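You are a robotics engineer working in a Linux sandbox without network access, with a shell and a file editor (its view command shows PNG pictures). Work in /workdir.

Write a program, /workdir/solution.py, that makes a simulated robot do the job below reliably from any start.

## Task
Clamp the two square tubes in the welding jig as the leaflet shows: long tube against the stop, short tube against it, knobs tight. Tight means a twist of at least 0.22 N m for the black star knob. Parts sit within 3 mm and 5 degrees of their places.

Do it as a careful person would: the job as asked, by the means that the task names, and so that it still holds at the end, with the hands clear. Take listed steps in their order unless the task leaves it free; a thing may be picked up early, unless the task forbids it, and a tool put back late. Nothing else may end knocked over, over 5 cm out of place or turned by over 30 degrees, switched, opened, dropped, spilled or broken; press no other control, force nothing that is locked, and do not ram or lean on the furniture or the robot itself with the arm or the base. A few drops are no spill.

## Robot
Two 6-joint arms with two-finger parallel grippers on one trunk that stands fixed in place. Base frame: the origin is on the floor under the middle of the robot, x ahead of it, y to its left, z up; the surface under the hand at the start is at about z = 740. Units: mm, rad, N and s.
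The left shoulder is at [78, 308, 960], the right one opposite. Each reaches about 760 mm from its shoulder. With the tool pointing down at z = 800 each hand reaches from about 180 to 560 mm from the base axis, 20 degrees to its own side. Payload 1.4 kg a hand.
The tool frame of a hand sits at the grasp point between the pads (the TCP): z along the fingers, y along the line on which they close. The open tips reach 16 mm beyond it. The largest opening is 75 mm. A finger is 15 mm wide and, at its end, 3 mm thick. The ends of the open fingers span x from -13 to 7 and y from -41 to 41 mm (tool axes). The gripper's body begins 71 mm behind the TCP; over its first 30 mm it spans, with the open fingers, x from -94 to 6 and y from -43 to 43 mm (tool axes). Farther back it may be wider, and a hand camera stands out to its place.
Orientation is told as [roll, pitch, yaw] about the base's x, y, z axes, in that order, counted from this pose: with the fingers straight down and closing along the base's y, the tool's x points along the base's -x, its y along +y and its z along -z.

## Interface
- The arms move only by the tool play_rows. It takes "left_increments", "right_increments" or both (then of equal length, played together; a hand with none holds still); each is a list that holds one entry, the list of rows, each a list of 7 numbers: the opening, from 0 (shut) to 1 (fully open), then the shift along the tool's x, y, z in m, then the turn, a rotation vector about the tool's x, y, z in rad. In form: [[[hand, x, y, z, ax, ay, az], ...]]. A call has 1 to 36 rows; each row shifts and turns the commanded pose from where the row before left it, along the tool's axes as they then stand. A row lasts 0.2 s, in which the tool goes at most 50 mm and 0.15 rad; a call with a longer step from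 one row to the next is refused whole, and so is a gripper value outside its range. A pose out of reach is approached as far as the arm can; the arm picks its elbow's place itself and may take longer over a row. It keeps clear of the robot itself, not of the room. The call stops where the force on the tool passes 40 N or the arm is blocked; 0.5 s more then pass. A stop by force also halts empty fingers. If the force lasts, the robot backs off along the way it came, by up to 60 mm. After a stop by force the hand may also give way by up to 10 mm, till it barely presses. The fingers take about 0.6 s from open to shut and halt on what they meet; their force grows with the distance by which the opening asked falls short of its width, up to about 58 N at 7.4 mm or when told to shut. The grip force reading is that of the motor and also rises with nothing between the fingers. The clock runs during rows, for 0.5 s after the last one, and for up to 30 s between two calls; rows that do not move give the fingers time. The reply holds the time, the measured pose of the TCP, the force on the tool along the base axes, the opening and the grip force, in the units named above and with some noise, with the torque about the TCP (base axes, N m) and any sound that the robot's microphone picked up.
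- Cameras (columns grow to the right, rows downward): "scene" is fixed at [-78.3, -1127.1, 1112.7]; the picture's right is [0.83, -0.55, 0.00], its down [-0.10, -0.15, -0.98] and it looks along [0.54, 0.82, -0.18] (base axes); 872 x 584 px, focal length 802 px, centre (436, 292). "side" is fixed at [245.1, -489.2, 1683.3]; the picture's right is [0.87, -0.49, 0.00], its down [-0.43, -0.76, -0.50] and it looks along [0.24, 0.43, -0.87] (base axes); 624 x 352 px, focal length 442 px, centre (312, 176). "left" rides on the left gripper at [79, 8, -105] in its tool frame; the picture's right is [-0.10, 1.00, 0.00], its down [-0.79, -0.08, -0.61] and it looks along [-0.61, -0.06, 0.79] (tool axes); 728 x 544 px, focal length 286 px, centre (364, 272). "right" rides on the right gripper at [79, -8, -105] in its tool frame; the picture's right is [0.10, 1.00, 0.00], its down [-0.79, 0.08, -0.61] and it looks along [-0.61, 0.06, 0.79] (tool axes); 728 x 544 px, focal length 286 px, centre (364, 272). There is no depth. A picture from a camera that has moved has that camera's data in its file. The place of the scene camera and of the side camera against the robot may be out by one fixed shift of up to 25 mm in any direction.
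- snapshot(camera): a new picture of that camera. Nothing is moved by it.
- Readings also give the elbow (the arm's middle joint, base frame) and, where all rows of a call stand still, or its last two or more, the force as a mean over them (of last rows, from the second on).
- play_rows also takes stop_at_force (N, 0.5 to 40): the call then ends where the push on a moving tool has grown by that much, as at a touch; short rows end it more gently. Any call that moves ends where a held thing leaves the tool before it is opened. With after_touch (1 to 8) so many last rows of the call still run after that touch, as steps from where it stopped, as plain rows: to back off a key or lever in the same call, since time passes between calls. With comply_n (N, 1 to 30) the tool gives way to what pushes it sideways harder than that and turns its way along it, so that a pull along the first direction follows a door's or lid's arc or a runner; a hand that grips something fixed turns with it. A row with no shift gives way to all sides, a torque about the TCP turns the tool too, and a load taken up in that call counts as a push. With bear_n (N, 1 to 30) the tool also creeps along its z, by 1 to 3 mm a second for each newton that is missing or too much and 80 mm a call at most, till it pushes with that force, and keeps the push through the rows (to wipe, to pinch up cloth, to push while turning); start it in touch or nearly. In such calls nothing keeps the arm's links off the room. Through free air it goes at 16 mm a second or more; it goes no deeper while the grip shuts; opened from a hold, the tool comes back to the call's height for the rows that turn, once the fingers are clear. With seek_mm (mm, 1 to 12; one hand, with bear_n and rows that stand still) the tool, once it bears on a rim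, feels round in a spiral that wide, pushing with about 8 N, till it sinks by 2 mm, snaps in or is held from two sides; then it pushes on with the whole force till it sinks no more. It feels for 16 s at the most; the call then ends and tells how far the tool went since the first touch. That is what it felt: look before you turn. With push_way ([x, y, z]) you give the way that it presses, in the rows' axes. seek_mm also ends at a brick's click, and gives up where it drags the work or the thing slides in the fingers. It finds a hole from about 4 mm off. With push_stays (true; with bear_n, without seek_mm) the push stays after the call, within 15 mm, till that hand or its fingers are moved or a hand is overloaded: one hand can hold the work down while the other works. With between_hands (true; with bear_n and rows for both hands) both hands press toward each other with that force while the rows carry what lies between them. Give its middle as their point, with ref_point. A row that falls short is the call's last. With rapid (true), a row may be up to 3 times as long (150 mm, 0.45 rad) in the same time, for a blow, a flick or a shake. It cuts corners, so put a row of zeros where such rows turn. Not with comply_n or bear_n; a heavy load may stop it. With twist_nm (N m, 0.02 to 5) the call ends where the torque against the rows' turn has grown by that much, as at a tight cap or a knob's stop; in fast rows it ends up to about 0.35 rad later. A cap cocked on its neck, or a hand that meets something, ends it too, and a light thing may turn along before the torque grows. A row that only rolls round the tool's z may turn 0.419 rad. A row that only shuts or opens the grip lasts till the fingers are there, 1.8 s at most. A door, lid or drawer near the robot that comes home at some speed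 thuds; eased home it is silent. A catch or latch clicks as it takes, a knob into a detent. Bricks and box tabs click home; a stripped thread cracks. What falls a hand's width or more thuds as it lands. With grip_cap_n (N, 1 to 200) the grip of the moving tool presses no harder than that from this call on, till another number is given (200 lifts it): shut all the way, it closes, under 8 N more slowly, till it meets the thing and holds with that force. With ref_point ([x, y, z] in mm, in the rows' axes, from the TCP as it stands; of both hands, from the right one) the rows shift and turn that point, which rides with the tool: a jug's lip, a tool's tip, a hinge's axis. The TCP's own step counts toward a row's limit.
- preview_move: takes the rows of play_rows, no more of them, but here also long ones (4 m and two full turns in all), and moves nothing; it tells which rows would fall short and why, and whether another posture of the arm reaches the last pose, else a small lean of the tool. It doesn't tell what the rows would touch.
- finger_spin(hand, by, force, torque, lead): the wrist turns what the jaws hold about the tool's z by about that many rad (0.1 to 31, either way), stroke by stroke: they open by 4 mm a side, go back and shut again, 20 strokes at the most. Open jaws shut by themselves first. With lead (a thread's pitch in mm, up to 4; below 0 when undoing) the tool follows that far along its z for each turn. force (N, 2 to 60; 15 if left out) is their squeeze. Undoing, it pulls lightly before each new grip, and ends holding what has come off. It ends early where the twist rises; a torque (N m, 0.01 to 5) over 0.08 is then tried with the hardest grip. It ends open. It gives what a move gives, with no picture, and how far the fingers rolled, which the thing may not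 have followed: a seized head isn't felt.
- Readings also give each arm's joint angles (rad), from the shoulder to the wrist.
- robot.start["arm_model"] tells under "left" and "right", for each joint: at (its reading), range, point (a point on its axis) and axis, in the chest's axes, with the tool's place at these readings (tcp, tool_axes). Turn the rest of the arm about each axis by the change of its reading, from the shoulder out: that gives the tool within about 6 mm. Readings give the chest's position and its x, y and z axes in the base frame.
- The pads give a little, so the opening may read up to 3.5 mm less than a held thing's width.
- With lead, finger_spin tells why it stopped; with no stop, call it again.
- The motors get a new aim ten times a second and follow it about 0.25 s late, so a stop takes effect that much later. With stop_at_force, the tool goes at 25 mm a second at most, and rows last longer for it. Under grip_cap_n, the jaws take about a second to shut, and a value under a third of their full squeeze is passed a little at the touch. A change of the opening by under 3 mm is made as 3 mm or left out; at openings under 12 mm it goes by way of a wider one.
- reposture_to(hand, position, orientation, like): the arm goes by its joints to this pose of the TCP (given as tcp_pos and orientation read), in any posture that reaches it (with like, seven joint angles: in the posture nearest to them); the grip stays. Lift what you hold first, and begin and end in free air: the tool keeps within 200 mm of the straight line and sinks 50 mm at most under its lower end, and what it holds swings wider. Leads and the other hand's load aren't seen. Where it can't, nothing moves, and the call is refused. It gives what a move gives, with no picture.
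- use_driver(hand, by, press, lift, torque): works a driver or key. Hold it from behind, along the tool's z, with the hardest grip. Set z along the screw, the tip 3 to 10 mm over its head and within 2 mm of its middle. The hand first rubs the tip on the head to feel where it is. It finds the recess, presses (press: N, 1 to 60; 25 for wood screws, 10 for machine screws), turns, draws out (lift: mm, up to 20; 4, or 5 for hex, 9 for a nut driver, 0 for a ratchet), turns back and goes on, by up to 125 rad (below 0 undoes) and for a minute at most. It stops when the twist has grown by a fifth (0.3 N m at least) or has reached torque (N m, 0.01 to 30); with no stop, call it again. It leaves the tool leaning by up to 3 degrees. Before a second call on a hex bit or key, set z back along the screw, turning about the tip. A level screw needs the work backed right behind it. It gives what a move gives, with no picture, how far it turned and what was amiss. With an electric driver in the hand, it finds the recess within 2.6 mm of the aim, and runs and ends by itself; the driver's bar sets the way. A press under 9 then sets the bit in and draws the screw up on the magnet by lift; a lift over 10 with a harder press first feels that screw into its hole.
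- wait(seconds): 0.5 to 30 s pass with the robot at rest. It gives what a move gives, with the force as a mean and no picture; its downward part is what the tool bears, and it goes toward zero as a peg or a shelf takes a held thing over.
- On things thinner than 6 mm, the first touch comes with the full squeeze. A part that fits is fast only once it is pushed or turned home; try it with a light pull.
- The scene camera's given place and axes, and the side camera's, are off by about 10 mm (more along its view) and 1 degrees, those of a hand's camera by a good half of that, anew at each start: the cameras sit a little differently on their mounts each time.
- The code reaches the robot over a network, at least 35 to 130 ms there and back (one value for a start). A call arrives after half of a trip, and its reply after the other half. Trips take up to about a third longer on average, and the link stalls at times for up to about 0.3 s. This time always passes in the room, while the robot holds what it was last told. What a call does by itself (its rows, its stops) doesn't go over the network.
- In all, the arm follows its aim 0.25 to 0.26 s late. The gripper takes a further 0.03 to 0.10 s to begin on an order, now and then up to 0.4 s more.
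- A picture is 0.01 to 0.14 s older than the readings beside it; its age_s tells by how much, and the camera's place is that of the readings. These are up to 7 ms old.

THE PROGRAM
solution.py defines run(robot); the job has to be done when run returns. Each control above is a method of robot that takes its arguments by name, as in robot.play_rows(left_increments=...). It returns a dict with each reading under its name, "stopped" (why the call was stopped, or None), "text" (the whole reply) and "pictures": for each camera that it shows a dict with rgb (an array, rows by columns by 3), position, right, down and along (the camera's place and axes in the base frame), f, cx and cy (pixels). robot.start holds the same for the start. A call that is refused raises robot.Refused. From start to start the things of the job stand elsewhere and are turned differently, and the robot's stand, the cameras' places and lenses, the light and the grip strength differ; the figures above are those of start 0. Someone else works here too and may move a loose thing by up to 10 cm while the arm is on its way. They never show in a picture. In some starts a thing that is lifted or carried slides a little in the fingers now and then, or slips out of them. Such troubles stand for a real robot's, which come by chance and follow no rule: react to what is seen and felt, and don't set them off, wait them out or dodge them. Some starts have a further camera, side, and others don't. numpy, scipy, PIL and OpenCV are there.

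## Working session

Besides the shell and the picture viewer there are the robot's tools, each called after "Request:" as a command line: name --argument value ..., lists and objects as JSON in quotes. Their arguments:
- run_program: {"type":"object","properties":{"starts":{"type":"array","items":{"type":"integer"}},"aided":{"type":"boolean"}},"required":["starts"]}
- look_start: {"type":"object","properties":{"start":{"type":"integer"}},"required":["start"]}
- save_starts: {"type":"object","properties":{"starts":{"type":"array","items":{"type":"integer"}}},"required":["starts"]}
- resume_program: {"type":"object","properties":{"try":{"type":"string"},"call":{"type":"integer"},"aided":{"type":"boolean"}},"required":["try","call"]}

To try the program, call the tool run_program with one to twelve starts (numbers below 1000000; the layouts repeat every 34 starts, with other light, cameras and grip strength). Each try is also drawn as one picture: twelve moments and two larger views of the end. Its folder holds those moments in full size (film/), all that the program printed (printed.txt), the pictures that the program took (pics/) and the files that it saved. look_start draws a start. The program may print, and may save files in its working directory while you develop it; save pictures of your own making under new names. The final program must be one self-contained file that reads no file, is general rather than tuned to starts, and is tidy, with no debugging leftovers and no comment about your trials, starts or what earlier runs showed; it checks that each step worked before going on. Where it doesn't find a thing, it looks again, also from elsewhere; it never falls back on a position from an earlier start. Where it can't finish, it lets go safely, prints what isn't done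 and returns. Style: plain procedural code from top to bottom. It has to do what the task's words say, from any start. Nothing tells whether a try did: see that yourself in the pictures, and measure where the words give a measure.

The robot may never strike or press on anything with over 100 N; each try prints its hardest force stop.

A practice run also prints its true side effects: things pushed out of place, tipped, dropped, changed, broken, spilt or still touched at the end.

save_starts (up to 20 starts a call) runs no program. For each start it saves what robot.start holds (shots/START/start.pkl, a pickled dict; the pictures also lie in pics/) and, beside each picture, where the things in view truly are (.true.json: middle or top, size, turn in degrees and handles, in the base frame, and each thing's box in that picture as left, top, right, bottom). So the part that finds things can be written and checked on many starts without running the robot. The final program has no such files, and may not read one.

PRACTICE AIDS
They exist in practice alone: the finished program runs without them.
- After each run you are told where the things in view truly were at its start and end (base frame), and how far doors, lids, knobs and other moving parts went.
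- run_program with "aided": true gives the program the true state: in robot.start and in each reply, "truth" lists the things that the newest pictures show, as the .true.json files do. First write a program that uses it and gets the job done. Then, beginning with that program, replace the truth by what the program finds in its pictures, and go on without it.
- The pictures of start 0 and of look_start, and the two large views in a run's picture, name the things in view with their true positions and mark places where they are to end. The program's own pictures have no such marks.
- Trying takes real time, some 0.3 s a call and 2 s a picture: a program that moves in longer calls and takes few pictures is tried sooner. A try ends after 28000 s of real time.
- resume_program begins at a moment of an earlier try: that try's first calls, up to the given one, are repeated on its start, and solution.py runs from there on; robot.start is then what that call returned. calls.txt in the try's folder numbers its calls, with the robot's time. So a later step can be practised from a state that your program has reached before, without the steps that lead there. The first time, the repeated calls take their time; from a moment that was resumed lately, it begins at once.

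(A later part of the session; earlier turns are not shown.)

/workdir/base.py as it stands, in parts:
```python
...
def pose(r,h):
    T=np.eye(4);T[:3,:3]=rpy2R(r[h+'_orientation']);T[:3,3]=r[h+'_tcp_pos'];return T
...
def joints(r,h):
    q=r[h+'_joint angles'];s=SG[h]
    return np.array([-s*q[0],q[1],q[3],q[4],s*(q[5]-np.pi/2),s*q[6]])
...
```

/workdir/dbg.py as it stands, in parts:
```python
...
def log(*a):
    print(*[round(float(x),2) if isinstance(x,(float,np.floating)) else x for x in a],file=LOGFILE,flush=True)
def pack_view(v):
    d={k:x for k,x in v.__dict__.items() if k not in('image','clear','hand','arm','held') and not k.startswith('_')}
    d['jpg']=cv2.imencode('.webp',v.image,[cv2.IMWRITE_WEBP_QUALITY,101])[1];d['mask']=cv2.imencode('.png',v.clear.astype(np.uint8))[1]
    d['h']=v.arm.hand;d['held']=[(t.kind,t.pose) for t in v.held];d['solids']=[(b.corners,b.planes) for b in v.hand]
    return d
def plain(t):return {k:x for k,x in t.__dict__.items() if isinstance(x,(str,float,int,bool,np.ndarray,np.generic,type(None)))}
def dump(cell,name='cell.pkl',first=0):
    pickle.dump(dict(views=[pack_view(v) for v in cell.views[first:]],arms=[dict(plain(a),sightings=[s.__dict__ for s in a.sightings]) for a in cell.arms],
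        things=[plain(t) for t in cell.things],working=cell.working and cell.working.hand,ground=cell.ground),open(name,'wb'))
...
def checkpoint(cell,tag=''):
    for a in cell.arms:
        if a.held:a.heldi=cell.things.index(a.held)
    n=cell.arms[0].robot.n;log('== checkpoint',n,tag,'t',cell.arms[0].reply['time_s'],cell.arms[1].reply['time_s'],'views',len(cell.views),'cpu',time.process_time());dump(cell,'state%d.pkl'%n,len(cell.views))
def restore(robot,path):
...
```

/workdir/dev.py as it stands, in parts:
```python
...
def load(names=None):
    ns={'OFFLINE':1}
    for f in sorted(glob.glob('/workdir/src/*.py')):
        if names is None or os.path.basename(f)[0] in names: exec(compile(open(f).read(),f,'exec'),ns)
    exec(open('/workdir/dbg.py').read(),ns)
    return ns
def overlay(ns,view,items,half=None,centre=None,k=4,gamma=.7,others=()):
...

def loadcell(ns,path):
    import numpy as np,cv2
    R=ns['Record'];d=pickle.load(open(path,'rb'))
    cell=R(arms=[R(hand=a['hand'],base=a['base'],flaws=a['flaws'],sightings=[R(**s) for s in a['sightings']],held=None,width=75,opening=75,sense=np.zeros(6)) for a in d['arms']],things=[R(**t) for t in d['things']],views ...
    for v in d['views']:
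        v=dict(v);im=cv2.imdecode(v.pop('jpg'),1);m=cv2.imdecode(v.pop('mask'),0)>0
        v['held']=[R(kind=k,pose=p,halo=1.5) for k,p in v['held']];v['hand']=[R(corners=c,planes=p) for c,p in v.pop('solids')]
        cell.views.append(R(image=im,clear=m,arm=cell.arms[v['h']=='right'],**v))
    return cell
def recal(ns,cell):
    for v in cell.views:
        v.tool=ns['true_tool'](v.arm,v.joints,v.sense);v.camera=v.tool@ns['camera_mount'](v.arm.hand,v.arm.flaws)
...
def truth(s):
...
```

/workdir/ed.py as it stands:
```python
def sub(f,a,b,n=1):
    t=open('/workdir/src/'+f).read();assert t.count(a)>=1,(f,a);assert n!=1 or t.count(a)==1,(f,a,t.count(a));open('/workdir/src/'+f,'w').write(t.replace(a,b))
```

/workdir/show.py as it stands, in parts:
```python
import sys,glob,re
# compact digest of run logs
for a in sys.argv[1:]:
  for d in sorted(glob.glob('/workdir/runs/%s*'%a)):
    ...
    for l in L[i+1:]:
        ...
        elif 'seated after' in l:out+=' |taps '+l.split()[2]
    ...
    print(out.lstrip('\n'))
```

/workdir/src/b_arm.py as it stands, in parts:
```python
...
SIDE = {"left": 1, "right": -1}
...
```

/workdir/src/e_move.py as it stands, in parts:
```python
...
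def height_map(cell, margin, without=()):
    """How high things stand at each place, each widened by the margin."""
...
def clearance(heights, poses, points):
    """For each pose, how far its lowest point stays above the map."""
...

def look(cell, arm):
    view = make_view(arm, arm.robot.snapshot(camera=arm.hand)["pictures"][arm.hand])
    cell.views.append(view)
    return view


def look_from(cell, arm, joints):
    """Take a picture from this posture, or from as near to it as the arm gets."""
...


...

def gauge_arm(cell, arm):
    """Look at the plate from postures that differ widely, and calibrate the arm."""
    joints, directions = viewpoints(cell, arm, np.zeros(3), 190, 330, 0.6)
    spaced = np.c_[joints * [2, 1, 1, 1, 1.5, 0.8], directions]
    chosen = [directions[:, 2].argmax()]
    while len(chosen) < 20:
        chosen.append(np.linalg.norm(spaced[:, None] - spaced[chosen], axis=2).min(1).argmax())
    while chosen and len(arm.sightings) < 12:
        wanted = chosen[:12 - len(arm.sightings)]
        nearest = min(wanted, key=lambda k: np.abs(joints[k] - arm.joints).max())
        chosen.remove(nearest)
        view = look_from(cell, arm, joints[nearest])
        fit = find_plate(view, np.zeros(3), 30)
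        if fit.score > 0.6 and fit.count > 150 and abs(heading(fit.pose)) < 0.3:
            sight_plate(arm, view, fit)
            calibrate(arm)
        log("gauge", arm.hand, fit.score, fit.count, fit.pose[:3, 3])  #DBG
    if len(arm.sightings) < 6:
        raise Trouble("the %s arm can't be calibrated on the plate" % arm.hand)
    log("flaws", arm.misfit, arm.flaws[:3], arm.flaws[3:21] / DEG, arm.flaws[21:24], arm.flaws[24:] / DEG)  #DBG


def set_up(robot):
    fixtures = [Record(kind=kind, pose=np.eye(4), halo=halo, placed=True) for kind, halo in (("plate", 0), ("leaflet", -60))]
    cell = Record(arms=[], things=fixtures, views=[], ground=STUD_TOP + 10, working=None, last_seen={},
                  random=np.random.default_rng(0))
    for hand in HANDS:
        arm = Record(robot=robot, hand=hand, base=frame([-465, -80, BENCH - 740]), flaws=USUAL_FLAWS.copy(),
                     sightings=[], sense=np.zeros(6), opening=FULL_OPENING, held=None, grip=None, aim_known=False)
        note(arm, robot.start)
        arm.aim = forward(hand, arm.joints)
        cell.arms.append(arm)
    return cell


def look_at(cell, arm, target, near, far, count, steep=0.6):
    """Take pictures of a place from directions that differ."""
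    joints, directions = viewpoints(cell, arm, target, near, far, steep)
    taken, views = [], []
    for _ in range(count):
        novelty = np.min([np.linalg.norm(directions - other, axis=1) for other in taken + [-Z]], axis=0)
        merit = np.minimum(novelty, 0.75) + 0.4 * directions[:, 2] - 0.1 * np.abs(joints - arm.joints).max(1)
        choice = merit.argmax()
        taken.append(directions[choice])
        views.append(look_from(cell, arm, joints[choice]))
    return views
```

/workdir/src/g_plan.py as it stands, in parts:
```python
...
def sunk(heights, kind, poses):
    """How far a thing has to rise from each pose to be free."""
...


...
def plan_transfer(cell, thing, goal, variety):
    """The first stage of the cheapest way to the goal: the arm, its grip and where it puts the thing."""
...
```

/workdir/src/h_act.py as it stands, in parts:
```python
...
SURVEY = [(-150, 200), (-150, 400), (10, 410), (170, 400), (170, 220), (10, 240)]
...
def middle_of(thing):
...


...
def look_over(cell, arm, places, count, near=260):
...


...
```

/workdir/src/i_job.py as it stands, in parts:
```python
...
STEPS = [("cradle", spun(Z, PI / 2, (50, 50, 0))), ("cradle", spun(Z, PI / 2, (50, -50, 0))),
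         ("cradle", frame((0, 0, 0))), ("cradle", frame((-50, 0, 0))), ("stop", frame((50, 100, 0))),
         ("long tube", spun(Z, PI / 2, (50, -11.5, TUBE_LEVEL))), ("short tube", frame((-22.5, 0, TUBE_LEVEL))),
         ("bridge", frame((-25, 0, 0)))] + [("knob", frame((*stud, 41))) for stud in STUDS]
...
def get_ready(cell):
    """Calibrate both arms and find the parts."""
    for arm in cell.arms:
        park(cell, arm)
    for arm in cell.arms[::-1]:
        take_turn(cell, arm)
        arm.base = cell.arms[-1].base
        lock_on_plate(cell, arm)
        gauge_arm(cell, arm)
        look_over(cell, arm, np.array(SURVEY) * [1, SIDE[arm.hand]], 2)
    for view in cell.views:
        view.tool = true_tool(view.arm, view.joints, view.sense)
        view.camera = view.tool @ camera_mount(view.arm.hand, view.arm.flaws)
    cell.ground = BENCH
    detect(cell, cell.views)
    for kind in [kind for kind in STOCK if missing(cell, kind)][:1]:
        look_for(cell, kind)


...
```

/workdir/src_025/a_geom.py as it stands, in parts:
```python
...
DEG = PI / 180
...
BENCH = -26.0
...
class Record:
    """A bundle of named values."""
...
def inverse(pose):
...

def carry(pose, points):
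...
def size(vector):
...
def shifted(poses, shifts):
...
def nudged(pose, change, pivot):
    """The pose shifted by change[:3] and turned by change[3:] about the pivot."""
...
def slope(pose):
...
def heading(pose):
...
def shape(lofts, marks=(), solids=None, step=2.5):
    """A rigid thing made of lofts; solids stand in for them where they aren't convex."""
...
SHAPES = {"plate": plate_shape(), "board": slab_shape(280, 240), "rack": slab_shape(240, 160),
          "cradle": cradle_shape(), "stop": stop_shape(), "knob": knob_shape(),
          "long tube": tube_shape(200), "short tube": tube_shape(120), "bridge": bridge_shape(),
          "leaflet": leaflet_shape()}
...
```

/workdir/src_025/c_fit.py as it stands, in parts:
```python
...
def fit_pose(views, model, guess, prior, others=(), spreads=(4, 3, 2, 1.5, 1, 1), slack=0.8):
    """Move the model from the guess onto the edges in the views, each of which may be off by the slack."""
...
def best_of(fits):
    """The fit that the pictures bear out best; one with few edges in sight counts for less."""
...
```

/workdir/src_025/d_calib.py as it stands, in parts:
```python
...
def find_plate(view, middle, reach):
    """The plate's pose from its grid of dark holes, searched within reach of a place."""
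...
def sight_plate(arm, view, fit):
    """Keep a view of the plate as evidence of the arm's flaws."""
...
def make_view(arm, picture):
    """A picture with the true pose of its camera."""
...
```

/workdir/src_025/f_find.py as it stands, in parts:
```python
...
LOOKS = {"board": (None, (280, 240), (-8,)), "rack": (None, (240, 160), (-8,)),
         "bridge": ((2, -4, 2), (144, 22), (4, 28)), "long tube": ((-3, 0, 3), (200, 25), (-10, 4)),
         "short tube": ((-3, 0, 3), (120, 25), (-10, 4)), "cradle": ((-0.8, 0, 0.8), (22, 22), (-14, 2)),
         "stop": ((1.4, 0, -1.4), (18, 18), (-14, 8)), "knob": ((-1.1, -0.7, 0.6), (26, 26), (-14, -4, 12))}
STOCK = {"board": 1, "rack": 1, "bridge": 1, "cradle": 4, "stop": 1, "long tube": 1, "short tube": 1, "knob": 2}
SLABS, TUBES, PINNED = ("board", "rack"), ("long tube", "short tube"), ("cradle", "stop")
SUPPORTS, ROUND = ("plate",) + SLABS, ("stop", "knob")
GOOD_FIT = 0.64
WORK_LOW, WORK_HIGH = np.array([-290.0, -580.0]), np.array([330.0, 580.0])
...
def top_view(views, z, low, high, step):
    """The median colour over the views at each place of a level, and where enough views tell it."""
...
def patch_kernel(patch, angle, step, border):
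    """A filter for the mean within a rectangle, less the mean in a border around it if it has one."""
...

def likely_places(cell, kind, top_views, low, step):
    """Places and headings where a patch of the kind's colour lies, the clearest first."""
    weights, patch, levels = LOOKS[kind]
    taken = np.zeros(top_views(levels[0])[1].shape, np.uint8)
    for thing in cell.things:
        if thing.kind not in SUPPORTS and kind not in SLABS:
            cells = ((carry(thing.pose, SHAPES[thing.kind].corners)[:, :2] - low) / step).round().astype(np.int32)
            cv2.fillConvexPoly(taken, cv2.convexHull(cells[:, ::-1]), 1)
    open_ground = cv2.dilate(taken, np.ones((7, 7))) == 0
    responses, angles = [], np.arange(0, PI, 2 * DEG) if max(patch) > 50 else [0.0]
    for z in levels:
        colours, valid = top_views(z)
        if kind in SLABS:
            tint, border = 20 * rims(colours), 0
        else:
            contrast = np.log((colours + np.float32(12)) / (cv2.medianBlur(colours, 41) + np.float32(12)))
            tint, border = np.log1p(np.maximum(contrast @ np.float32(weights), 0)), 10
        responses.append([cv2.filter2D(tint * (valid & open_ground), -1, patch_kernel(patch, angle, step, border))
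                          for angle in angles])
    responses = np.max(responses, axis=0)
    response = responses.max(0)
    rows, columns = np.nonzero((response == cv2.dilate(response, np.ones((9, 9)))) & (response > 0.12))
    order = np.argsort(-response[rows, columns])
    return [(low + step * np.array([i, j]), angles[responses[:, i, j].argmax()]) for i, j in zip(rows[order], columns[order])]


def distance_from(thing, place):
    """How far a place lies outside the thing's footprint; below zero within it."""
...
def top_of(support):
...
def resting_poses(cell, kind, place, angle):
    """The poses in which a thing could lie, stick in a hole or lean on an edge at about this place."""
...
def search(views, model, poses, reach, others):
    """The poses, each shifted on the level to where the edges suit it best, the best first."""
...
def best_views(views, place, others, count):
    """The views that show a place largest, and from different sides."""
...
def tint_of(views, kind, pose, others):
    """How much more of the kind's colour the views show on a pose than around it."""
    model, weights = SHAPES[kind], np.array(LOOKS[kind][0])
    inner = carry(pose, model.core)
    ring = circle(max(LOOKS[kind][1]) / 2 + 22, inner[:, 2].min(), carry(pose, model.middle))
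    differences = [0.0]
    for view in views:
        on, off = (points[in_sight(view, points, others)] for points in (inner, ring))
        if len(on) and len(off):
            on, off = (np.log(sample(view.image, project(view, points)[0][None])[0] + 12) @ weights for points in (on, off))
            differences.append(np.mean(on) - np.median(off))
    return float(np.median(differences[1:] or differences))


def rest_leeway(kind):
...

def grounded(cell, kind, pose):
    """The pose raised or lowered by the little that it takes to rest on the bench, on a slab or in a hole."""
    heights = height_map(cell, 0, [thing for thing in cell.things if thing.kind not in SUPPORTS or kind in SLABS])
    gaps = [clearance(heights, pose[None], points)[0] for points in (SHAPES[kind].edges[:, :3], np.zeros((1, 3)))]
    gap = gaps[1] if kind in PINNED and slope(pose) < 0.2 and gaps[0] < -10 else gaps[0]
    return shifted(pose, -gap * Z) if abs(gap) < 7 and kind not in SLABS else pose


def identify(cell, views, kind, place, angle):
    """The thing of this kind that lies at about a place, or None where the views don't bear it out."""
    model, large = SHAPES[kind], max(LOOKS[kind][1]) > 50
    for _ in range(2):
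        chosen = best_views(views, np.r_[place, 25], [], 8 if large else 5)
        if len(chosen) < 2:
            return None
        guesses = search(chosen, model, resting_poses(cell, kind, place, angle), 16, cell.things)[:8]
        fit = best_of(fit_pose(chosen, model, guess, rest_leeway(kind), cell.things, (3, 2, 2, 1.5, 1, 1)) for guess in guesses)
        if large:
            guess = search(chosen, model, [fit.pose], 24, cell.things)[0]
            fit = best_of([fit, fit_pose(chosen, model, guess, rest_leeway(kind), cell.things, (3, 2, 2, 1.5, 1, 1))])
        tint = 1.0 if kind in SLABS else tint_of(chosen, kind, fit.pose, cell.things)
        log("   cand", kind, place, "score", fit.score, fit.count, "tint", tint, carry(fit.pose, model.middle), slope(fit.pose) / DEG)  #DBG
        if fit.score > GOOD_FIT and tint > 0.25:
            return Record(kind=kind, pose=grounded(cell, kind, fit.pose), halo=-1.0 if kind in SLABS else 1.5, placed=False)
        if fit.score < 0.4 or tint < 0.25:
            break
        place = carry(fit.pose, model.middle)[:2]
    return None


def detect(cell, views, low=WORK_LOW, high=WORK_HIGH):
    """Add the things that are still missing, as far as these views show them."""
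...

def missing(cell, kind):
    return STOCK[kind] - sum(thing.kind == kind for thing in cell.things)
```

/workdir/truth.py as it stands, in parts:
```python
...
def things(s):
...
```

```bash
cd /workdir && python3 - <<'E'
from ed import sub
sub('e_move.py','''    view = make_view(arm, arm.robot.snapshot(camera=arm.hand)["pictures"][arm.hand])
    cell.views.append(view)
    return view
''','''    return make_view(arm, arm.robot.snapshot(camera=arm.hand)["pictures"][arm.hand])
''')
sub('e_move.py','def look(cell, arm):','def look(arm):')
import re,glob
for f in glob.glob('src/*.py'):
    s=open(f).read();open(f,'w').write(s.replace('look(cell, arm)','look(arm)'))
sub('d_calib.py','''== 0
    return view''','''== 0
    keep(view)  #DBG
    return view''')
sub('e_move.py','things=fixtures, views=[], ','things=fixtures, ')
sub('e_move.py','''    """Look at the plate from postures that differ widely, and calibrate the arm."""''','''    """Look at the plate from postures that differ widely, and calibrate the arm. Returns the views."""''')
sub('e_move.py','''    chosen = [directions[:, 2].argmax()]
''','''    chosen, views = [directions[:, 2].argmax()], []
''')
sub('e_move.py','''        view = look_from(cell, arm, joints[nearest])
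        fit = find_plate(view, np.zeros(3), 30)
        if fit.score > 0.6 and fit.count > 150 and abs(heading(fit.pose)) < 0.3:
            sight_plate(arm, view, fit)
''','''        views.append(look_from(cell, arm, joints[nearest]))
        fit = find_plate(views[-1], np.zeros(3), 30)
        if fit.score > 0.6 and fit.count > 150 and abs(heading(fit.pose)) < 0.3:
            sight_plate(arm, views[-1], fit)
''')
sub('e_move.py','''arm.flaws[24:] / DEG)  #DBG
''','''arm.flaws[24:] / DEG)  #DBG
    return views
''')
sub('i_job.py','''    for arm in cell.arms[::-1]:
''','''    views = []
    for arm in cell.arms[::-1]:
''')
sub('i_job.py','''        gauge_arm(cell, arm)
        look_over(cell, arm, np.array(SURVEY) * [1, SIDE[arm.hand]], 2)
    for view in cell.views:''','''        views += gauge_arm(cell, arm)
        views += look_over(cell, arm, np.array(SURVEY) * [1, SIDE[arm.hand]], 2)
    for view in views:''')
sub('i_job.py','detect(cell, cell.views)','detect(cell, views)')
s=open('dbg.py').read()
s=s.replace("def plain(t)","NVIEWS=[0]\ndef keep(v):\n    NVIEWS[0]+=1\n    with open('views.pkl','ab' if NVIEWS[0]>1 else 'wb') as f:pickle.dump(pack_view(v),f)\ndef plain(t)")
s=s.replace("views=[pack_view(v) for v in cell.views[first:]],","views=[],").replace("'views',len(cell.views),","'views',NVIEWS[0],'MB',__import__('resource').getrusage(0).ru_maxrss//1000,").replace(",len(cell.views))",")")
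s=s.replace("cv2.IMWRITE_WEBP_QUALITY,101","cv2.IMWRITE_WEBP_QUALITY,101")
open('dbg.py','w').write(s)
s=open('dev.py').read()
s=s.replace("    for v in d['views']:\n","""    vp=os.path.dirname(path)+'/views.pkl'
    if views and os.path.exists(vp):
        f=open(vp,'rb')
        while f.peek(1):d['views'].append(pickle.load(f))
    for v in d['views']:\n""").replace("def loadcell(ns,path):","def loadcell(ns,path,views=None):\n    views=path.endswith('cell.pkl') if views is None else views")
open('dev.py','w').write(s)

sub('f_find.py','''def likely_places(cell, kind, top_views, low, step):
    """Places and headings where a patch of the kind's colour lies, the clearest first."""
    weights, patch, levels = LOOKS[kind]
    taken = np.zeros(top_views(levels[0])[1].shape, np.uint8)
    for thing in cell.things:
        if thing.kind not in SUPPORTS and kind not in SLABS:
            cells = ((carry(thing.pose, SHAPES[thing.kind].corners)[:, :2] - low) / step).round().astype(np.int32)
            cv2.fillConvexPoly(taken, cv2.convexHull(cells[:, ::-1]), 1)
    open_ground = cv2.dilate(taken, np.ones((7, 7))) == 0
''','''def roughness(colours):
    """How much each place looks like a spot or a corner, not like a plain face or a straight edge."""
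    logs = cv2.GaussianBlur(np.log(colours + np.float32(12)), (0, 0), 0.7)
    return np.sqrt(np.abs(sum(cv2.cornerMinEigenVal(logs[..., k], 5) for k in range(3))))


def clear_of(things, valid, low, step):
    """The valid places of a top view that lie clear of the things."""
    taken = np.uint8(~valid)
    for thing in things:
        cells = ((carry(thing.pose, SHAPES[thing.kind].corners)[:, :2] - low) / step).round().astype(np.int32)
        cv2.fillConvexPoly(taken, cv2.convexHull(cells[:, ::-1]), 1)
    return cv2.dilate(taken, np.ones((7, 7))) == 0


def likely_places(cell, kind, top_views, low, step):
    """Places and headings where a patch of the kind's colour lies, the clearest first.

    A knob at the bench's edge is as dark as the floor behind it, so rough spots count as well.
    """
    weights, patch, levels = LOOKS[kind]
    parts = [thing for thing in cell.things if thing.kind not in SUPPORTS and kind not in SLABS]
''')
sub('f_find.py','''        responses.append([cv2.filter2D(tint * (valid & open_ground), -1, patch_kernel(patch, angle, step, border))
                          for angle in angles])
''','''        if kind == "knob":
            tint = np.maximum(tint, 3 * roughness(colours) * clear_of(cell.things, valid, low, step))
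        tint *= clear_of(parts, valid, low, step)
        responses.append([cv2.filter2D(tint, -1, patch_kernel(patch, angle, step, border)) for angle in angles])
''')
sub('f_find.py','np.mean(on) - np.median(off)','np.mean(on) - np.percentile(off, 30)')
E
cat > t31.py <<'E'
# rank of true knobs among candidates
from dev import *
ns=load();globals().update(ns)
for path in sys.argv[1:]:
    s=int(path.split('start')[1].strip('/'));c=loadcell(ns,path+'/cell.pkl');recal(ns,c);vs=c.views[:51]
    st=sorted(glob.glob(path+'/state*.pkl'),key=lambda f:int(f.split('state')[-1][:-4]))
    c.things=[t for t in loadcell(ns,st[0]).things if t.kind!='knob']
    tv=functools.lru_cache(lambda z:top_view(vs,z,WORK_LOW,WORK_HIGH,2.5))
    L=likely_places(c,'knob',tv,WORK_LOW,2.5);T=[p for k,p,*_ in truth(s) if k=='knob']
    print(s,len(L),[(p[:2].round().tolist(),[i for i,(q,_) in enumerate(L) if size(q-p[:2])<16][:1]) for p in T],[q.tolist() for q,_ in L[:5]],flush=True)
E
python3 t31.py runs/025_start{7,14,6,8,9,11,13,15,16,17} runs/020_start{0,1,3,4,5,24,28,30}
```

```text
7 67 [([-208.0, -278.0], [0]), ([-222.0, -343.0], [1])] [[-207.5, -280.0], [-217.5, -340.0], [-290.0, -270.0], [-50.0, 0.0], [52.5, -50.0]]
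14 89 [([-125.0, -196.0], [0]), ([-233.0, -365.0], [1])] [[-127.5, -197.5], [-227.5, -367.5], [-97.5, -55.0], [-97.5, -112.5], [-102.5, -87.5]]
6 76 [([-112.0, -199.0], [0]), ([-148.0, -394.0], [1])] [[-112.5, -200.0], [-150.0, -395.0], [212.5, -75.0], [115.0, -337.5], [165.0, -367.5]]
8 78 [([-157.0, -240.0], [0]), ([-91.0, -409.0], [1])] [[-160.0, -240.0], [-92.5, -410.0], [-245.0, -492.5], [-230.0, -490.0], [-97.5, -117.5]]
9 74 [([-160.0, -248.0], [2]), ([-29.0, -394.0], [0])] [[-27.5, -392.5], [212.5, -102.5], [-157.5, -245.0], [-50.0, -2.5], [-287.5, 410.0]]
11 78 [([-155.0, -226.0], [0]), ([-156.0, -331.0], [1])] [[-160.0, -225.0], [-160.0, -327.5], [-95.0, -115.0], [-102.5, -82.5], [52.5, 52.5]]
13 78 [([-174.0, -240.0], [1]), ([-103.0, -429.0], [0])] [[-105.0, -430.0], [-175.0, -237.5], [55.0, -50.0], [-97.5, -27.5], [-97.5, -7.5]]
15 80 [([-166.0, -266.0], [1]), ([-163.0, -328.0], [0])] [[-165.0, -332.5], [-167.5, -267.5], [-97.5, -110.0], [-25.0, 267.5], [-97.5, -67.5]]
16 85 [([-207.0, -261.0], [4]), ([-143.0, -438.0], [0])] [[-155.0, -447.5], [-97.5, -112.5], [-225.0, -335.0], [-97.5, -55.0], [-210.0, -270.0]]
17 68 [([-105.0, -222.0], [0]), ([-26.0, -390.0], [1])] [[-105.0, -220.0], [-30.0, -390.0], [52.5, -50.0], [-50.0, -2.5], [52.5, 52.5]]
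0 78 [([-155.0, -264.0], [0]), ([-19.0, -395.0], [1])] [[-157.5, -265.0], [-20.0, -397.5], [-252.5, -427.5], [-290.0, -390.0], [127.5, -250.0]]
1 72 [([-177.0, -217.0], [0]), ([-133.0, -407.0], [1])] [[-172.5, -212.5], [-132.5, -405.0], [52.5, -50.0], [-50.0, -2.5], [-247.5, 417.5]]
3 87 [([-200.0, -225.0], [0]), ([-125.0, -362.0], [1])] [[-197.5, -225.0], [-122.5, -357.5], [-22.5, 267.5], [-250.0, -45.0], [-242.5, -20.0]]
4 84 [([-141.0, -238.0], [0]), ([-94.0, -457.0], [1])] [[-142.5, -237.5], [-95.0, -460.0], [-97.5, -67.5], [-242.5, -542.5], [-97.5, -12.5]]
5 66 [([-108.0, -186.0], [0]), ([-151.0, -321.0], [1])] [[-112.5, -185.0], [-157.5, -317.5], [122.5, -235.0], [-97.5, -112.5], [-247.5, -95.0]]
24 68 [([-230.0, -253.0], [0]), ([-214.0, -315.0], [1])] [[-235.0, -255.0], [-217.5, -310.0], [-262.5, -90.0], [-290.0, -90.0], [-255.0, -160.0]]
28 73 [([-162.0, -208.0], [0]), ([-150.0, -386.0], [1])] [[-160.0, -205.0], [-147.5, -385.0], [-100.0, 372.5], [212.5, 185.0], [-50.0, 0.0]]Traceback (most recent call last):
  File "/workdir/t31.py", line 7, in <module>
    c.things=[t for t in loadcell(ns,st[0]).things if t.kind!='knob']
                                     ~~^^^
IndexError: list index out of range
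```

```bash
cd /workdir && python3 - <<'E'
from ed import sub
s=open('src/f_find.py').read()
a=s.index('def identify(');b=s.index('def missing(')
s=s[:a]+'''def jostled(cell, views, model, guesses):
    """Poses that suit the edges better than the guesses, for a thing that is propped up in some odd way."""
    extents = np.ptp(model.corners, axis=0)
    swings = np.minimum(25 / np.sqrt(extents @ extents - extents ** 2), 0.35)
    for spread in (1, 1, 0.6, 0.3):
        draws = cell.random.normal(size=(120, 4)) * spread * np.r_[8, swings]
        tried = [shifted(guess @ nudged(np.eye(4), np.r_[0, 0, 0, draw[1:]], model.middle), draw[0] * Z)
                 for guess, draw in zip(itertools.cycle(guesses), draws)]
        guesses = search(views, model, guesses + tried, 10, cell.things)[:8]
    return guesses


def identify(cell, views, kind, place, angle, odd):
    """The thing of this kind that lies at about a place, or None where the views don't bear it out."""
    model, large = SHAPES[kind], max(LOOKS[kind][1]) > 50

    def fitted(guesses):
        return [fit_pose(chosen, model, guess, rest_leeway(kind), cell.things, (3, 2, 2, 1.5, 1, 1)) for guess in guesses]

    for _ in range(2):
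        chosen = best_views(views, np.r_[place, 25], [], 8 if large else 5)
        if len(chosen) < 2:
            return None
        guesses = search(chosen, model, resting_poses(cell, kind, place, angle), 16, cell.things)[:8]
        fit = best_of(fitted(jostled(cell, chosen, model, guesses) if odd else guesses))
        if large:
            fit = best_of([fit, *fitted(search(chosen, model, [fit.pose], 24, cell.things))])
        tint = 1.0 if kind in SLABS else tint_of(chosen, kind, fit.pose, cell.things)
        log("   cand", kind, odd, place, "score", fit.score, fit.count, "tint", tint, carry(fit.pose, model.middle), slope(fit.pose) / DEG)  #DBG
        if fit.score > GOOD_FIT and tint > 0.25:
            return Record(kind=kind, pose=grounded(cell, kind, fit.pose), halo=-1.0 if kind in SLABS else 1.5, placed=False)
        if fit.score < 0.4 or tint < 0.25:
            break
        place = carry(fit.pose, model.middle)[:2]
    return None


def detect(cell, views, low=WORK_LOW, high=WORK_HIGH):
    """Add the things that are still missing, as far as these views show them: first those that lie flat."""
    step = 2.5
    top_views = functools.lru_cache(lambda z: top_view(views, z, low, high, step))

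    def is_free(kind, place):
        return all(distance_from(thing, place) > 2 for thing in cell.things if thing.kind not in SUPPORTS or kind in SLABS)

    for odd, kind in itertools.product((False, True), STOCK):
        tries = 2 if odd else 8
        for place, angle in likely_places(cell, kind, top_views, low, step) if missing(cell, kind) else []:
            if missing(cell, kind) and tries and is_free(kind, place):
                thing = identify(cell, views, kind, place, angle, odd)
                if thing and is_free(kind, carry(thing.pose, SHAPES[kind].middle)):
                    cell.things.append(thing)
                else:
                    tries -= 1


'''+s[b:]
open('src/f_find.py','w').write(s)
E
grep -n "cand\|SETBACK\|checkpoint" runs/025_start12/log.txt | sed -n 10,40p; python3 show.py 025_start12
```

```text
39:   cand short tube [  30.  -287.5] score 0.9 799 tint 0.8 [  20.98 -282.31    3.13] 1.23
40:   cand knob [-150. -195.] score 0.82 679 tint 0.96 [-143.51 -198.95    6.7 ] 0.27
41:   cand knob [-97.5 -45. ] score 0.36 420 tint 0.0 [-85.15 -29.56 -11.4 ] 91.03
42:   cand knob [ -97.5 -107.5] score 0.39 535 tint 1.21 [ -93.   -117.86  -12.37] 67.77
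43:   cand knob [-250. -580.] score 0.32 547 tint 0.11 [-252.5  -568.99  -11.73] 63.25
44:   cand knob [  57.5 -212.5] score 0.35 507 tint 1.18 [  73.18 -199.4     5.94] 89.05
45:   cand knob [  50. -330.] score 0.32 469 tint 1.05 [  60.56 -346.68    5.54] 70.19
46:   cand knob [  52.5 -330. ] score 0.31 455 tint 1.07 [  60.97 -346.72    5.26] 68.85
47:   cand knob [  55. -330.] score 0.33 539 tint 0.82 [  67.33 -344.42    7.28] 72.63
48:   cand knob [ 52.5 -50. ] score 0.28 685 tint 0.6 [ 46.75 -50.3   16.85] 91.76
60:   cand knob [-107.5  -62.5] score 0.33 521 tint 1.78 [-99.64 -48.67 -10.17] 86.97
61:   cand knob [-180.  -212.5] score 0.33 530 tint 1.12 [-175.39 -216.55  -12.3 ] 66.2
62:   cand knob [ -95. -115.] score 0.4 466 tint 1.13 [ -90.83 -114.51  -12.16] 67.76
63:   cand knob [  50.  -327.5] score 0.33 560 tint 0.22 [  54.27 -336.9     8.6 ] 91.98
64:   cand knob [  52.5 -327.5] score 0.33 504 tint 0.39 [  63.47 -323.11    5.56] 174.33
65:   cand knob [  55.  -327.5] score 0.33 543 tint -0.06 [  55.06 -320.68    8.79] 91.65
66:   cand knob [-185.  -337.5] score 0.46 534 tint 0.71 [-203.4  -320.4   -10.12] 17.14
67:   cand knob [-203.4 -320.4] score 0.81 652 tint 0.71 [-207.54 -321.26  -11.41] 0.35
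68:== checkpoint 214 ready t 266.9 351.6 views 105 cpu 62.95
83:== checkpoint 235 cradle t 399.4 370.0 views 108 cpu 64.62
89:SETBACK the cradle slipped out of the fingers
90:== checkpoint 243 stage t 411.8 370.0 views 109 cpu 65.37
93:   cand cradle [ -7.73 219.19] score 0.48 705 tint 0.97 [-13.61 219.18   8.39] 52.02
94:   cand cradle [-13.61 219.18] score 0.48 703 tint 1.0 [-15.06 219.16   7.95] 50.96
95:   cand cradle [102.27 364.19] score 0.31 252 tint 0.03 [ 92.45 359.83 -15.71] 88.78
96:   cand cradle [-52.73 126.69] score 0.4 557 tint -0.05 [-66.91 124.99   3.99] 3.52
97:   cand cradle [ 49.77 366.69] score 0.85 68 tint 0.0 [ 66.79 379.32  -7.12] 1.08
102:   cand cradle [ -7.73 219.19] score 0.48 862 tint 0.95 [-13.58 218.79  -5.88] 4.12
103:   cand cradle [-13.58 218.79] score 0.47 956 tint 1.05 [-15.28 219.9    8.55] 51.01
104:   cand cradle [-235.23  349.19] score 0.27 172 tint 0.68 [-218.83  342.18   -7.31] 89.62
105:   cand cradle [72.27 19.19] score 0.27 545 tint -0.18 [64.01 35.8  19.27] 89.21
# 025_start12
cradle left 2.07 direct 22 tilt [-19.84 0.17] [-20.59 301.23 -8.4 ] 0.23 |taps 1 |ok? 0.96 @235
cradle left 2.17 direct 22 tilt [-27.98 0.23] [-20.76 221.01 -8.4 ] 0.23
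    stopped: stopped in row 8 (left hand): the held thing left the tool; the commanded pose is now the measured one []
  SETBACK the cradle slipped out of the fingers @243
cradle left 2.97 direct 38 tilt [-47.71 0.11] [ 66.4 379.9 -9.97] 0.31 |taps 1 |ok? 0.79 |ok? 0.72 @405
cradle left 2.07 direct 38 tilt [-11.91 0.56] [-193.33 341.98 -9.94] 0.57 |taps 1 |ok? 0.91 @563
```

```bash
cd /workdir && cat > t32.py <<'E'
from dev import *
ns=load();globals().update(ns)
c=loadcell(ns,'runs/025_start12/cell.pkl');base=loadcell(ns,'runs/025_start12/state243.pkl').things
p=np.array([-20,221.])
for n,seed in ((113,0),(113,1),(113,2),(123,0),(123,1)):
    c.things=list(base);c.random=np.random.default_rng(seed);t=time.time()
    detect(c,c.views[109:n],p-150,p+150);print(n,time.time()-t,missing(c,'cradle'))
T=c.things[-1]
vs=best_views(c.views[109:123],middle_of(T),[],5)
cv2.imwrite('o.png',np.hstack([overlay(ns,v,[(SHAPES['cradle'],T.pose)],half=50,centre=middle_of(T),k=3) for v in vs]))
p=plan_transfer(c,T,STEPS[1][1],0);print(p.cost,p.direct,p.width,sunk(height_map(c,4,[T]),'cradle',T.pose[None]))
E
python3 t32.py
```

```text
   cand cradle False [ -7.5 221. ] score 0.48 666 tint 0.84 [-14.1  219.77  -5.43] 1.77
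   cand cradle False [-14.1  219.77] score 0.55 738 tint 1.09 [-15.55 219.24   7.28] 48.24
   cand cradle False [ 50.  368.5] score 0.87 79 tint 0.0 [ 66.76 379.33  -7.14] 0.69
   cand cradle False [-52.5 128.5] score 0.5 228 tint 0.0 [-64.25 118.84 -15.06] 82.79
   cand cradle True [ -7.5 221. ] score 0.89 674 tint 1.11 [-14.64 219.35   4.71] 34.59
113 9.676552772521973 0
   cand cradle False [ -7.5 221. ] score 0.48 666 tint 0.84 [-14.1  219.77  -5.43] 1.77
   cand cradle False [-14.1  219.77] score 0.55 738 tint 1.09 [-15.55 219.24   7.28] 48.24
   cand cradle False [ 50.  368.5] score 0.87 79 tint 0.0 [ 66.76 379.33  -7.14] 0.69
   cand cradle False [-52.5 128.5] score 0.5 228 tint 0.0 [-64.25 118.84 -15.06] 82.79
   cand cradle True [ -7.5 221. ] score 0.89 726 tint 1.11 [-14.73 219.39   5.04] 34.6
113 9.989617347717285 0
   cand cradle False [ -7.5 221. ] score 0.48 666 tint 0.84 [-14.1  219.77  -5.43] 1.77
   cand cradle False [-14.1  219.77] score 0.55 738 tint 1.09 [-15.55 219.24   7.28] 48.24
   cand cradle False [ 50.  368.5] score 0.87 79 tint 0.0 [ 66.76 379.33  -7.14] 0.69
   cand cradle False [-52.5 128.5] score 0.5 228 tint 0.0 [-64.25 118.84 -15.06] 82.79
   cand cradle True [ -7.5 221. ] score 0.9 719 tint 1.11 [-14.66 219.34   4.79] 34.56
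113 9.022758483886719 0
   cand cradle False [ -7.5 218.5] score 0.51 974 tint 1.06 [-16.66 219.92   6.96] 47.14
   cand cradle False [-16.66 219.92] score 0.48 961 tint 1.08 [-16.42 219.88   7.69] 49.86
   cand cradle False [ 67.5 126. ] score 0.34 903 tint 0.24 [ 51.16 136.93  21.57] 3.42
   cand cradle False [-52.5 126. ] score 0.3 958 tint 0.31 [-60.3  116.19  10.51] 87.15
   cand cradle False [-170.   343.5] score 0.34 340 tint 0.98 [-187.61  342.4    -7.94] 1.41
   cand cradle False [ 42.5 368.5] score 0.58 495 tint 0.0 [ 61.43 378.73  -5.36] 0.1
   cand cradle False [ 45.  368.5] score 0.74 422 tint 0.0 [ 64.64 379.29  -6.44] 0.31
   cand cradle False [ 47.5 368.5] score 0.82 146 tint 0.0 [ 65.01 378.98  -6.9 ] 1.39
   cand cradle False [ 50.  368.5] score 0.82 244 tint 0.0 [ 65.05 379.01  -6.93] 0.46
   cand cradle True [ -7.5 218.5] score 0.79 886 tint 1.12 [-14.84 219.39   4.22] 34.5
123 18.123225450515747 0
   cand cradle False [ -7.5 218.5] score 0.51 974 tint 1.06 [-16.66 219.92   6.96] 47.14
   cand cradle False [-16.66 219.92] score 0.48 961 tint 1.08 [-16.42 219.88   7.69] 49.86
   cand cradle False [ 67.5 126. ] score 0.34 903 tint 0.24 [ 51.16 136.93  21.57] 3.42
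   cand cradle False [-52.5 126. ] score 0.3 958 tint 0.31 [-60.3  116.19  10.51] 87.15
   cand cradle False [-170.   343.5] score 0.34 340 tint 0.98 [-187.61  342.4    -7.94] 1.41
   cand cradle False [ 42.5 368.5] score 0.58 495 tint 0.0 [ 61.43 378.73  -5.36] 0.1
   cand cradle False [ 45.  368.5] score 0.74 422 tint 0.0 [ 64.64 379.29  -6.44] 0.31
   cand cradle False [ 47.5 368.5] score 0.82 146 tint 0.0 [ 65.01 378.98  -6.9 ] 1.39
   cand cradle False [ 50.  368.5] score 0.82 244 tint 0.0 [ 65.05 379.01  -6.93] 0.46
   cand cradle True [ -7.5 218.5] score 0.87 885 tint 1.13 [-15.38 219.6    4.16] 34.45
123 17.7565815448761 0
2.1646074963330166 True 22 [7.46]
```

View /workdir/o.png

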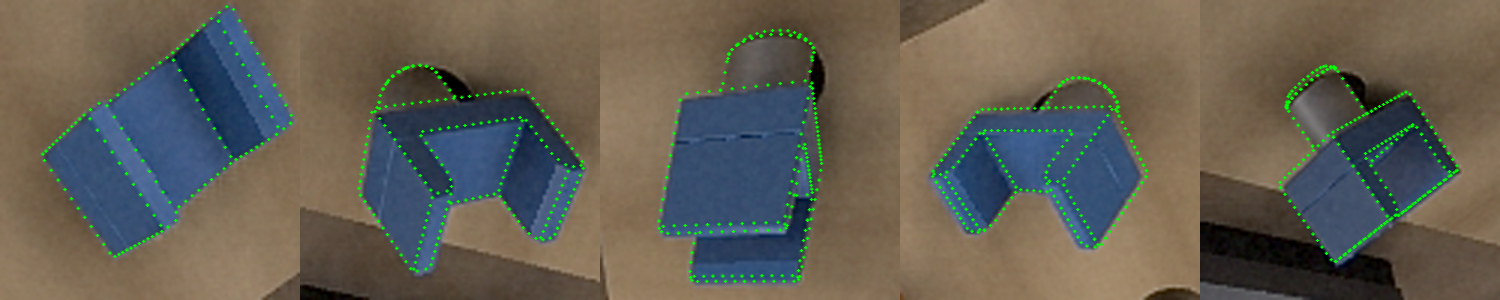

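```bash
cd /workdir && python3 - <<'E'
from ed import sub
sub('f_find.py','''    gaps = [clearance(heights, pose[None], points)[0] for points in (SHAPES[kind].edges[:, :3], np.zeros((1, 3)))]
    gap = gaps[1] if kind in PINNED and slope(pose) < 0.2 and gaps[0] < -10 else gaps[0]
''','''    gap = clearance(heights, pose[None], SHAPES[kind].edges[:, :3])[0]
    if kind in PINNED and slope(pose) < 0.8 and gap < 0:
        gap = clearance(heights, pose[None], np.zeros((1, 3)))[0]
''')
sub('f_find.py','response = responses.max(0)','response = cv2.GaussianBlur(responses.max(0), (0, 0), 1)')
E
cat > t33.py <<'E'
from dev import *
ns=load();globals().update(ns)
for k in ns['STOCK']:
    if k not in SLABS:ns['STOCK'][k]+=1
rec=[]
ns['log']=lambda *a:rec.append(a)
for path in sys.argv[1:]:
    c=loadcell(ns,path+'/cell.pkl');recal(ns,c);vs=c.views[:51];del c.views
    st=sorted(glob.glob(path+'/state*.pkl'),key=lambda f:int(f.split('state')[-1][:-4]))
    c.things=loadcell(ns,st[0]).things;n=len(c.things);t=time.time();rec.clear()
    detect(c,vs);print(path,time.time()-t,[t.kind for t in c.things[n:]])
    for a in rec:
        if a[5]>.5 and a[8]>.2:print(*a)
E
(python3 t33.py runs/025_start{6,8} > a.txt &  python3 t33.py runs/025_start{9,16} > b.txt; wait); cat a.txt b.txt
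```

```text
runs/025_start6 130.02814245224 []
   cand knob False [229.91 -61.77] score 0.5203751778198598 650 tint 0.646075927019119 [223.58 -67.94 -10.75] 58.43980581840008
   cand long tube True [ 12.5 127.5] score 0.5257952511068102 636 tint 0.20628254413604735 [ 14.99 122.87 -12.67] 1.5862841077956462
   cand knob True [212.5 -75. ] score 0.5622657681643088 570 tint 0.940039621988932 [237.29 -52.5  -13.98] 52.26066561249208
   cand knob True [237.29 -52.5 ] score 0.5454479499888465 556 tint 0.6350708043575279 [239.35 -44.35  -1.92] 58.58021581551005
runs/025_start8 108.71442937850952 []
runs/025_start9 129.81041264533997 []
   cand long tube False [ 67.5 -82.5] score 0.544509371321415 1118 tint 0.35384368896484375 [ 86.61 -44.17 -17.49] 41.15387687811542
   cand knob True [ 210. -105.] score 0.5807694519316615 586 tint 0.8445416641235353 [236.56 -87.35 -12.12] 54.31024253505231
   cand knob True [236.56 -87.35] score 0.5737534636153548 643 tint 0.8735473048686986 [236.14 -85.79 -11.4 ] 58.01551681648376
runs/025_start16 112.04011249542236 []
   cand long tube False [-69.01  29.26] score 0.5912780814815983 1261 tint 0.6035272121429442 [-85.42  12.99 -11.22] 5.308894330085665
   cand long tube False [  -7.5 -122.5] score 0.6324751402947112 830 tint 0.24050123691558833 [ -16.16 -123.91  -14.19] 5.886652560067659
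```

```bash
cd /workdir && python3 - <<'E'
from ed import sub
s=open('src/f_find.py').read()
a=s.index('def grounded(');b=s.index('def jostled(')
s=s[:a]+'''def gap_under(cell, points):
    """How far the lowest of the points lies above the bench, the plate or the slab under it."""
    levels = np.full(len(points), BENCH)
    for support in cell.things:
        if support.kind in SUPPORTS:
            offsets = np.abs(carry(inverse(support.pose), points)) - SHAPES[support.kind].corners.max(0)
            levels[offsets[:, :2].max(1) < 0] = top_of(support)
    return (points[:, 2] - levels).min()


def grounded(cell, kind, pose):
    """The pose raised or lowered by the little that it takes to rest on a level or in a hole."""
    gap = gap_under(cell, carry(pose, SHAPES[kind].edges[:, :3]))
    if kind in PINNED and slope(pose) < 0.8 and gap < 0:
        gap = gap_under(cell, pose[None, :3, 3])
    return shifted(pose, -gap * Z) if abs(gap) < 7 and kind not in SLABS else pose


'''+s[b:]
open('src/f_find.py','w').write(s)
sub('f_find.py','''        if fit.score > GOOD_FIT and tint > 0.25:
            return Record(kind=kind, pose=grounded(cell, kind, fit.pose), halo=-1.0 if kind in SLABS else 1.5, placed=False)
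''','''        pose = grounded(cell, kind, fit.pose)
        if fit.score > GOOD_FIT and tint > 0.25 and (kind in SLABS or gap_under(cell, carry(pose, model.core)) > -2):
            return Record(kind=kind, pose=pose, halo=-1.0 if kind in SLABS else 1.5, placed=False)
''')
E
cat > t11.py <<'E'
from dev import *
ns=load();globals().update(ns)
verbose='-v' in sys.argv
if not verbose:ns['log']=lambda *a:None
for path in [a for a in sys.argv[1:] if a!='-v']:
    s=int(path.split('start')[1].strip('/'))
    c=loadcell(ns,f'{path}/cell.pkl');recal(ns,c);vs=c.views[:51];del c.views
    c.things=[Record(kind="plate",pose=np.eye(4),halo=0.),Record(kind='leaflet',pose=np.eye(4),halo=-60.)];t=time.time()
    detect(c,vs);out=[]
    for k,p,yaw,tilt in truth(s):
        m=[t for t in c.things if t.kind==k]
        if not m:out.append(k+' MISSING');continue
        b=min(m,key=lambda t:size(carry(t.pose,SHAPES[k].middle)-p));d=size(carry(b.pose,SHAPES[k].middle)-p);e=slope(b.pose)/DEG-tilt
        if k in TUBES:e=(e+45)%90-45
        if d>5 or abs(e)>5:out.append('%s %.1f/%.0f'%(k,d,e))
    print(s,'%.0fs'%(time.time()-t),' | '.join(out),flush=True)
E
(python3 t11.py runs/025_start{7,14,12,16,17,6} runs/020_start{24,28} > a.txt &  python3 t11.py runs/025_start{8,9,11,13,15} runs/020_start{0,3,30} > b.txt; wait); cat a.txt b.txt
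```

```text
7 17s 
14 19s 
12 18s board 12.9/0
16 22s 
17 16s 
6 16s 
24 16s 
28 18s 
8 34s short tube MISSING
9 19s 
11 20s 
13 17s 
15 18s 
0 17s 
3 17s 
30 34s knob 243.4/-180
```

```bash
cd /workdir && (python3 t11.py -v runs/025_start{8,12} > a.txt &  python3 t11.py -v runs/020_start30 > b.txt; wait); grep -v "cand cradle\|cand stop" a.txt b.txt | cut -c1-130; python3 -c "
from dev import *
for s in (8,12,30):print([(k,p.round().tolist(),y,t) for k,p,y,t in truth(s) if k in('board','short tube','knob')])"
```

```text
a.txt:   cand board False [ -35.  -287.5] score 0.79 625 tint 1.0 [ -35.34 -286.7   -16.93] 0.08
a.txt:   cand rack False [-20. 260.] score 0.95 568 tint 1.0 [-19.68 259.18 -17.13] 0.12
a.txt:   cand bridge False [ -57.5 -285. ] score 0.82 1733 tint 1.21 [ -55.57 -289.03   12.14] 0.54
a.txt:   cand long tube False [  92.5 -292.5] score 0.85 1220 tint 1.16 [  87.61 -289.2     3.35] 1.42
a.txt:   cand short tube False [-122.5 -305. ] score 0.47 486 tint 0.0 [ -92.1  -293.68  -14.21] 4.19
a.txt:   cand short tube False [-122.5 -332.5] score 0.5 410 tint 0.0 [ -91.03 -295.32  -13.07] 2.84
a.txt:   cand short tube False [70. 75.] score 0.51 688 tint 0.0 [ 71.73  74.51 -11.66] 4.61
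a.txt:   cand short tube False [  22.5 -380. ] score 0.53 815 tint 0.0 [  32.19 -382.54   -9.69] 37.67
a.txt:   cand short tube False [-125. -240.] score 0.29 738 tint 0.0 [-122.49 -245.02  -12.39] 10.88
a.txt:   cand short tube False [ -17.5 -390. ] score 0.52 705 tint 0.0 [ -12.32 -387.21  -10.48] 36.07
a.txt:   cand short tube False [ -75.  -182.5] score 0.49 678 tint 0.0 [ -38.74 -183.69   -9.47] 35.82
a.txt:   cand short tube False [-130. -195.] score 0.43 882 tint 0.25 [-125.95 -184.9    -8.63] 17.02
a.txt:   cand knob False [-160. -240.] score 0.76 616 tint 1.22 [-157.2  -240.17    5.86] 0.08
a.txt:   cand knob False [ -92.5 -412.5] score 0.8 669 tint 1.29 [ -90.06 -408.98    6.92] 0.42
a.txt:   cand short tube True [-122.5 -320. ] score 0.58 235 tint 0.0 [-111.31 -311.52  -22.79] 22.29
a.txt:   cand short tube True [70. 75.] score 0.78 413 tint 0.0 [ 75.74  51.01 -15.  ] 12.93
a.txt:8 38s short tube MISSING
a.txt:   cand board False [ -22.5 -280. ] score 0.76 702 tint 1.0 [ -35.89 -279.42  -17.41] 0.06
a.txt:   cand rack False [-20. 260.] score 0.92 613 tint 1.0 [-20.55 261.06 -17.55] 0.05
a.txt:   cand bridge False [ -45.  -267.5] score 0.91 1933 tint 0.69 [ -43.94 -279.18   11.63] 0.14
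a.txt:   cand long tube False [  97.5 -287.5] score 0.92 1133 tint 1.28 [  86.54 -284.59    2.73] 2.01
a.txt:   cand short tube False [  30.  -287.5] score 0.9 799 tint 1.12 [  20.96 -282.16    3.21] 1.28
a.txt:   cand knob False [-250. -580.] score 0.32 547 tint 0.94 [-252.5  -568.99  -11.73] 63.25
a.txt:   cand knob False [-150.  -197.5] score 0.82 679 tint 0.99 [-143.51 -198.96    6.69] 0.27
a.txt:   cand knob False [-215. -305.] score 0.85 653 tint 1.14 [-207.35 -320.75  -12.36] 0.15
a.txt:12 20s board 12.9/0
b.txt:   cand board False [ -32.5 -300. ] score 0.86 535 tint 1.0 [ -32.16 -299.96  -17.53] 0.18
b.txt:   cand rack False [-20. 260.] score 0.93 592 tint 1.0 [-19.89 259.48 -16.33] 0.12
b.txt:   cand bridge False [ -52.5 -295. ] score 0.91 1665 tint 1.39 [ -51.77 -299.92   11.59] 0.24
b.txt:   cand long tube False [ 142.5 -292.5] score 0.82 1553 tint 1.45 [ 140.65 -291.21   -3.54] 8.32
b.txt:   cand short tube False [  17.5 -297.5] score 0.86 754 tint 1.68 [  13.65 -299.48    2.24] 0.89
b.txt:   cand knob False [-147.5 -460. ] score 0.62 658 tint 0.87 [-148.82 -476.42  -11.82] 179.15
b.txt:   cand knob False [-148.82 -476.42] score 0.62 654 tint 0.87 [-148.96 -476.39  -11.83] 179.15
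b.txt:   cand knob False [-145. -230.] score 0.77 626 tint 1.3 [-148.13 -233.24    6.55] 0.3
b.txt:   cand knob False [-45. 365.] score 0.33 426 tint 0.09 [-42.71 350.21 -10.69] 164.21
b.txt:   cand knob False [-250.    5.] score 0.26 616 tint 0.22 [-251.5    16.44  -10.85] 97.29
b.txt:   cand knob False [-20. 270.] score 0.43 535 tint 1.54 [-17.96 286.16   7.24] 63.59
b.txt:   cand knob False [-17.96 286.16] score 0.45 352 tint 1.84 [-17.47 294.1    8.24] 75.49
b.txt:   cand knob False [-232.5  -25. ] score 0.21 661 tint 0.17 [-223.8   -28.87  -11.68] 78.47
b.txt:   cand knob False [ 122.5 -325. ] score 0.4 489 tint -0.38 [ 109.86 -312.99  -10.  ] 89.84
b.txt:   cand knob False [212.5 -92.5] score 0.41 666 tint -0.23 [226.76 -83.33 -10.37] 65.98
b.txt:   cand knob False [212.5 182.5] score 0.27 651 tint 0.18 [224.96 175.33 -11.28] 67.54
b.txt:   cand knob True [-147.5 -460. ] score 0.63 670 tint 0.88 [-149.13 -476.42  -12.23] 178.5
b.txt:   cand knob True [-149.13 -476.42] score 0.63 662 tint 0.87 [-149.07 -476.38  -12.07] 178.55
b.txt:   cand knob True [-45. 365.] score 0.76 138 tint 0.0 [-63.32 338.1  -24.56] 140.49
b.txt:30 38s knob 243.4/-180
[('knob', [-157.0, -240.0, 6.0], -25.0, 0), ('knob', [-91.0, -409.0, 6.0], -93.0, 0), ('short tube', [9.0, -282.0, 4.0], -84.0, 0), ('board', [-36.0, -287.0, -17.0], -84.0, 0)]
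[('knob', [-142.0, -199.0, 6.0], -109.0, 0), ('knob', [-206.0, -321.0, -12.0], 90.0, 0), ('short tube', [22.0, -281.0, 4.0], -92.0, 0), ('board', [-23.0, -280.0, -17.0], -92.0, 0)]
[('knob', [-147.0, -232.0, 6.0], -89.0, 0), ('knob', [-147.0, -476.0, -12.0], 10.0, 180), ('short tube', [14.0, -299.0, 4.0], -90.0, 0), ('board', [-31.0, -299.0, -17.0], -90.0, 0)]
```

```bash
cd /workdir && cat > t34.py <<'E'
from dev import *
ns=load();globals().update(ns);ns['log']=lambda *a:None
c=loadcell(ns,'runs/020_start30/cell.pkl');recal(ns,c);vs=c.views[:51];c.things=c.things[:2]
ns['GOOD_FIT']=.6
T=identify(c,vs,'knob',np.array([-147.5,-470]),0,False)
ch=best_views(vs,middle_of(T),[],5)
r1=np.hstack([overlay(ns,v,[(SHAPES['knob'],T.pose)],half=37,centre=middle_of(T),k=4) for v in ch])
r2=np.hstack([overlay(ns,v,[],half=37,centre=middle_of(T),k=4) for v in ch])
ims=[]
for s in (8,12):
    c=loadcell(ns,f'runs/025_start{s}/cell.pkl');recal(ns,c);vs=c.views[:51]
    col,valid=top_view(vs,4,np.array([-260,-500]),np.array([200,-100]),2.5)
    contrast = np.log((col + np.float32(12)) / (cv2.medianBlur(col, 41) + np.float32(12)))
    tint=np.log1p(np.maximum(contrast@np.float32(LOOKS['short tube'][0]),0))
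    ims+=[(255*(col[...,::-1]/255.)**.7).astype(np.uint8),np.dstack([np.clip(tint*300,0,255).astype(np.uint8)]*3)]
r3=np.hstack(ims);r3=cv2.resize(r3,(r1.shape[1],r3.shape[0]*r1.shape[1]//r3.shape[1]))
cv2.imwrite('o.png',np.vstack([r1,r2,r3]))
E
python3 t34.py
```

```text
(no output)
```

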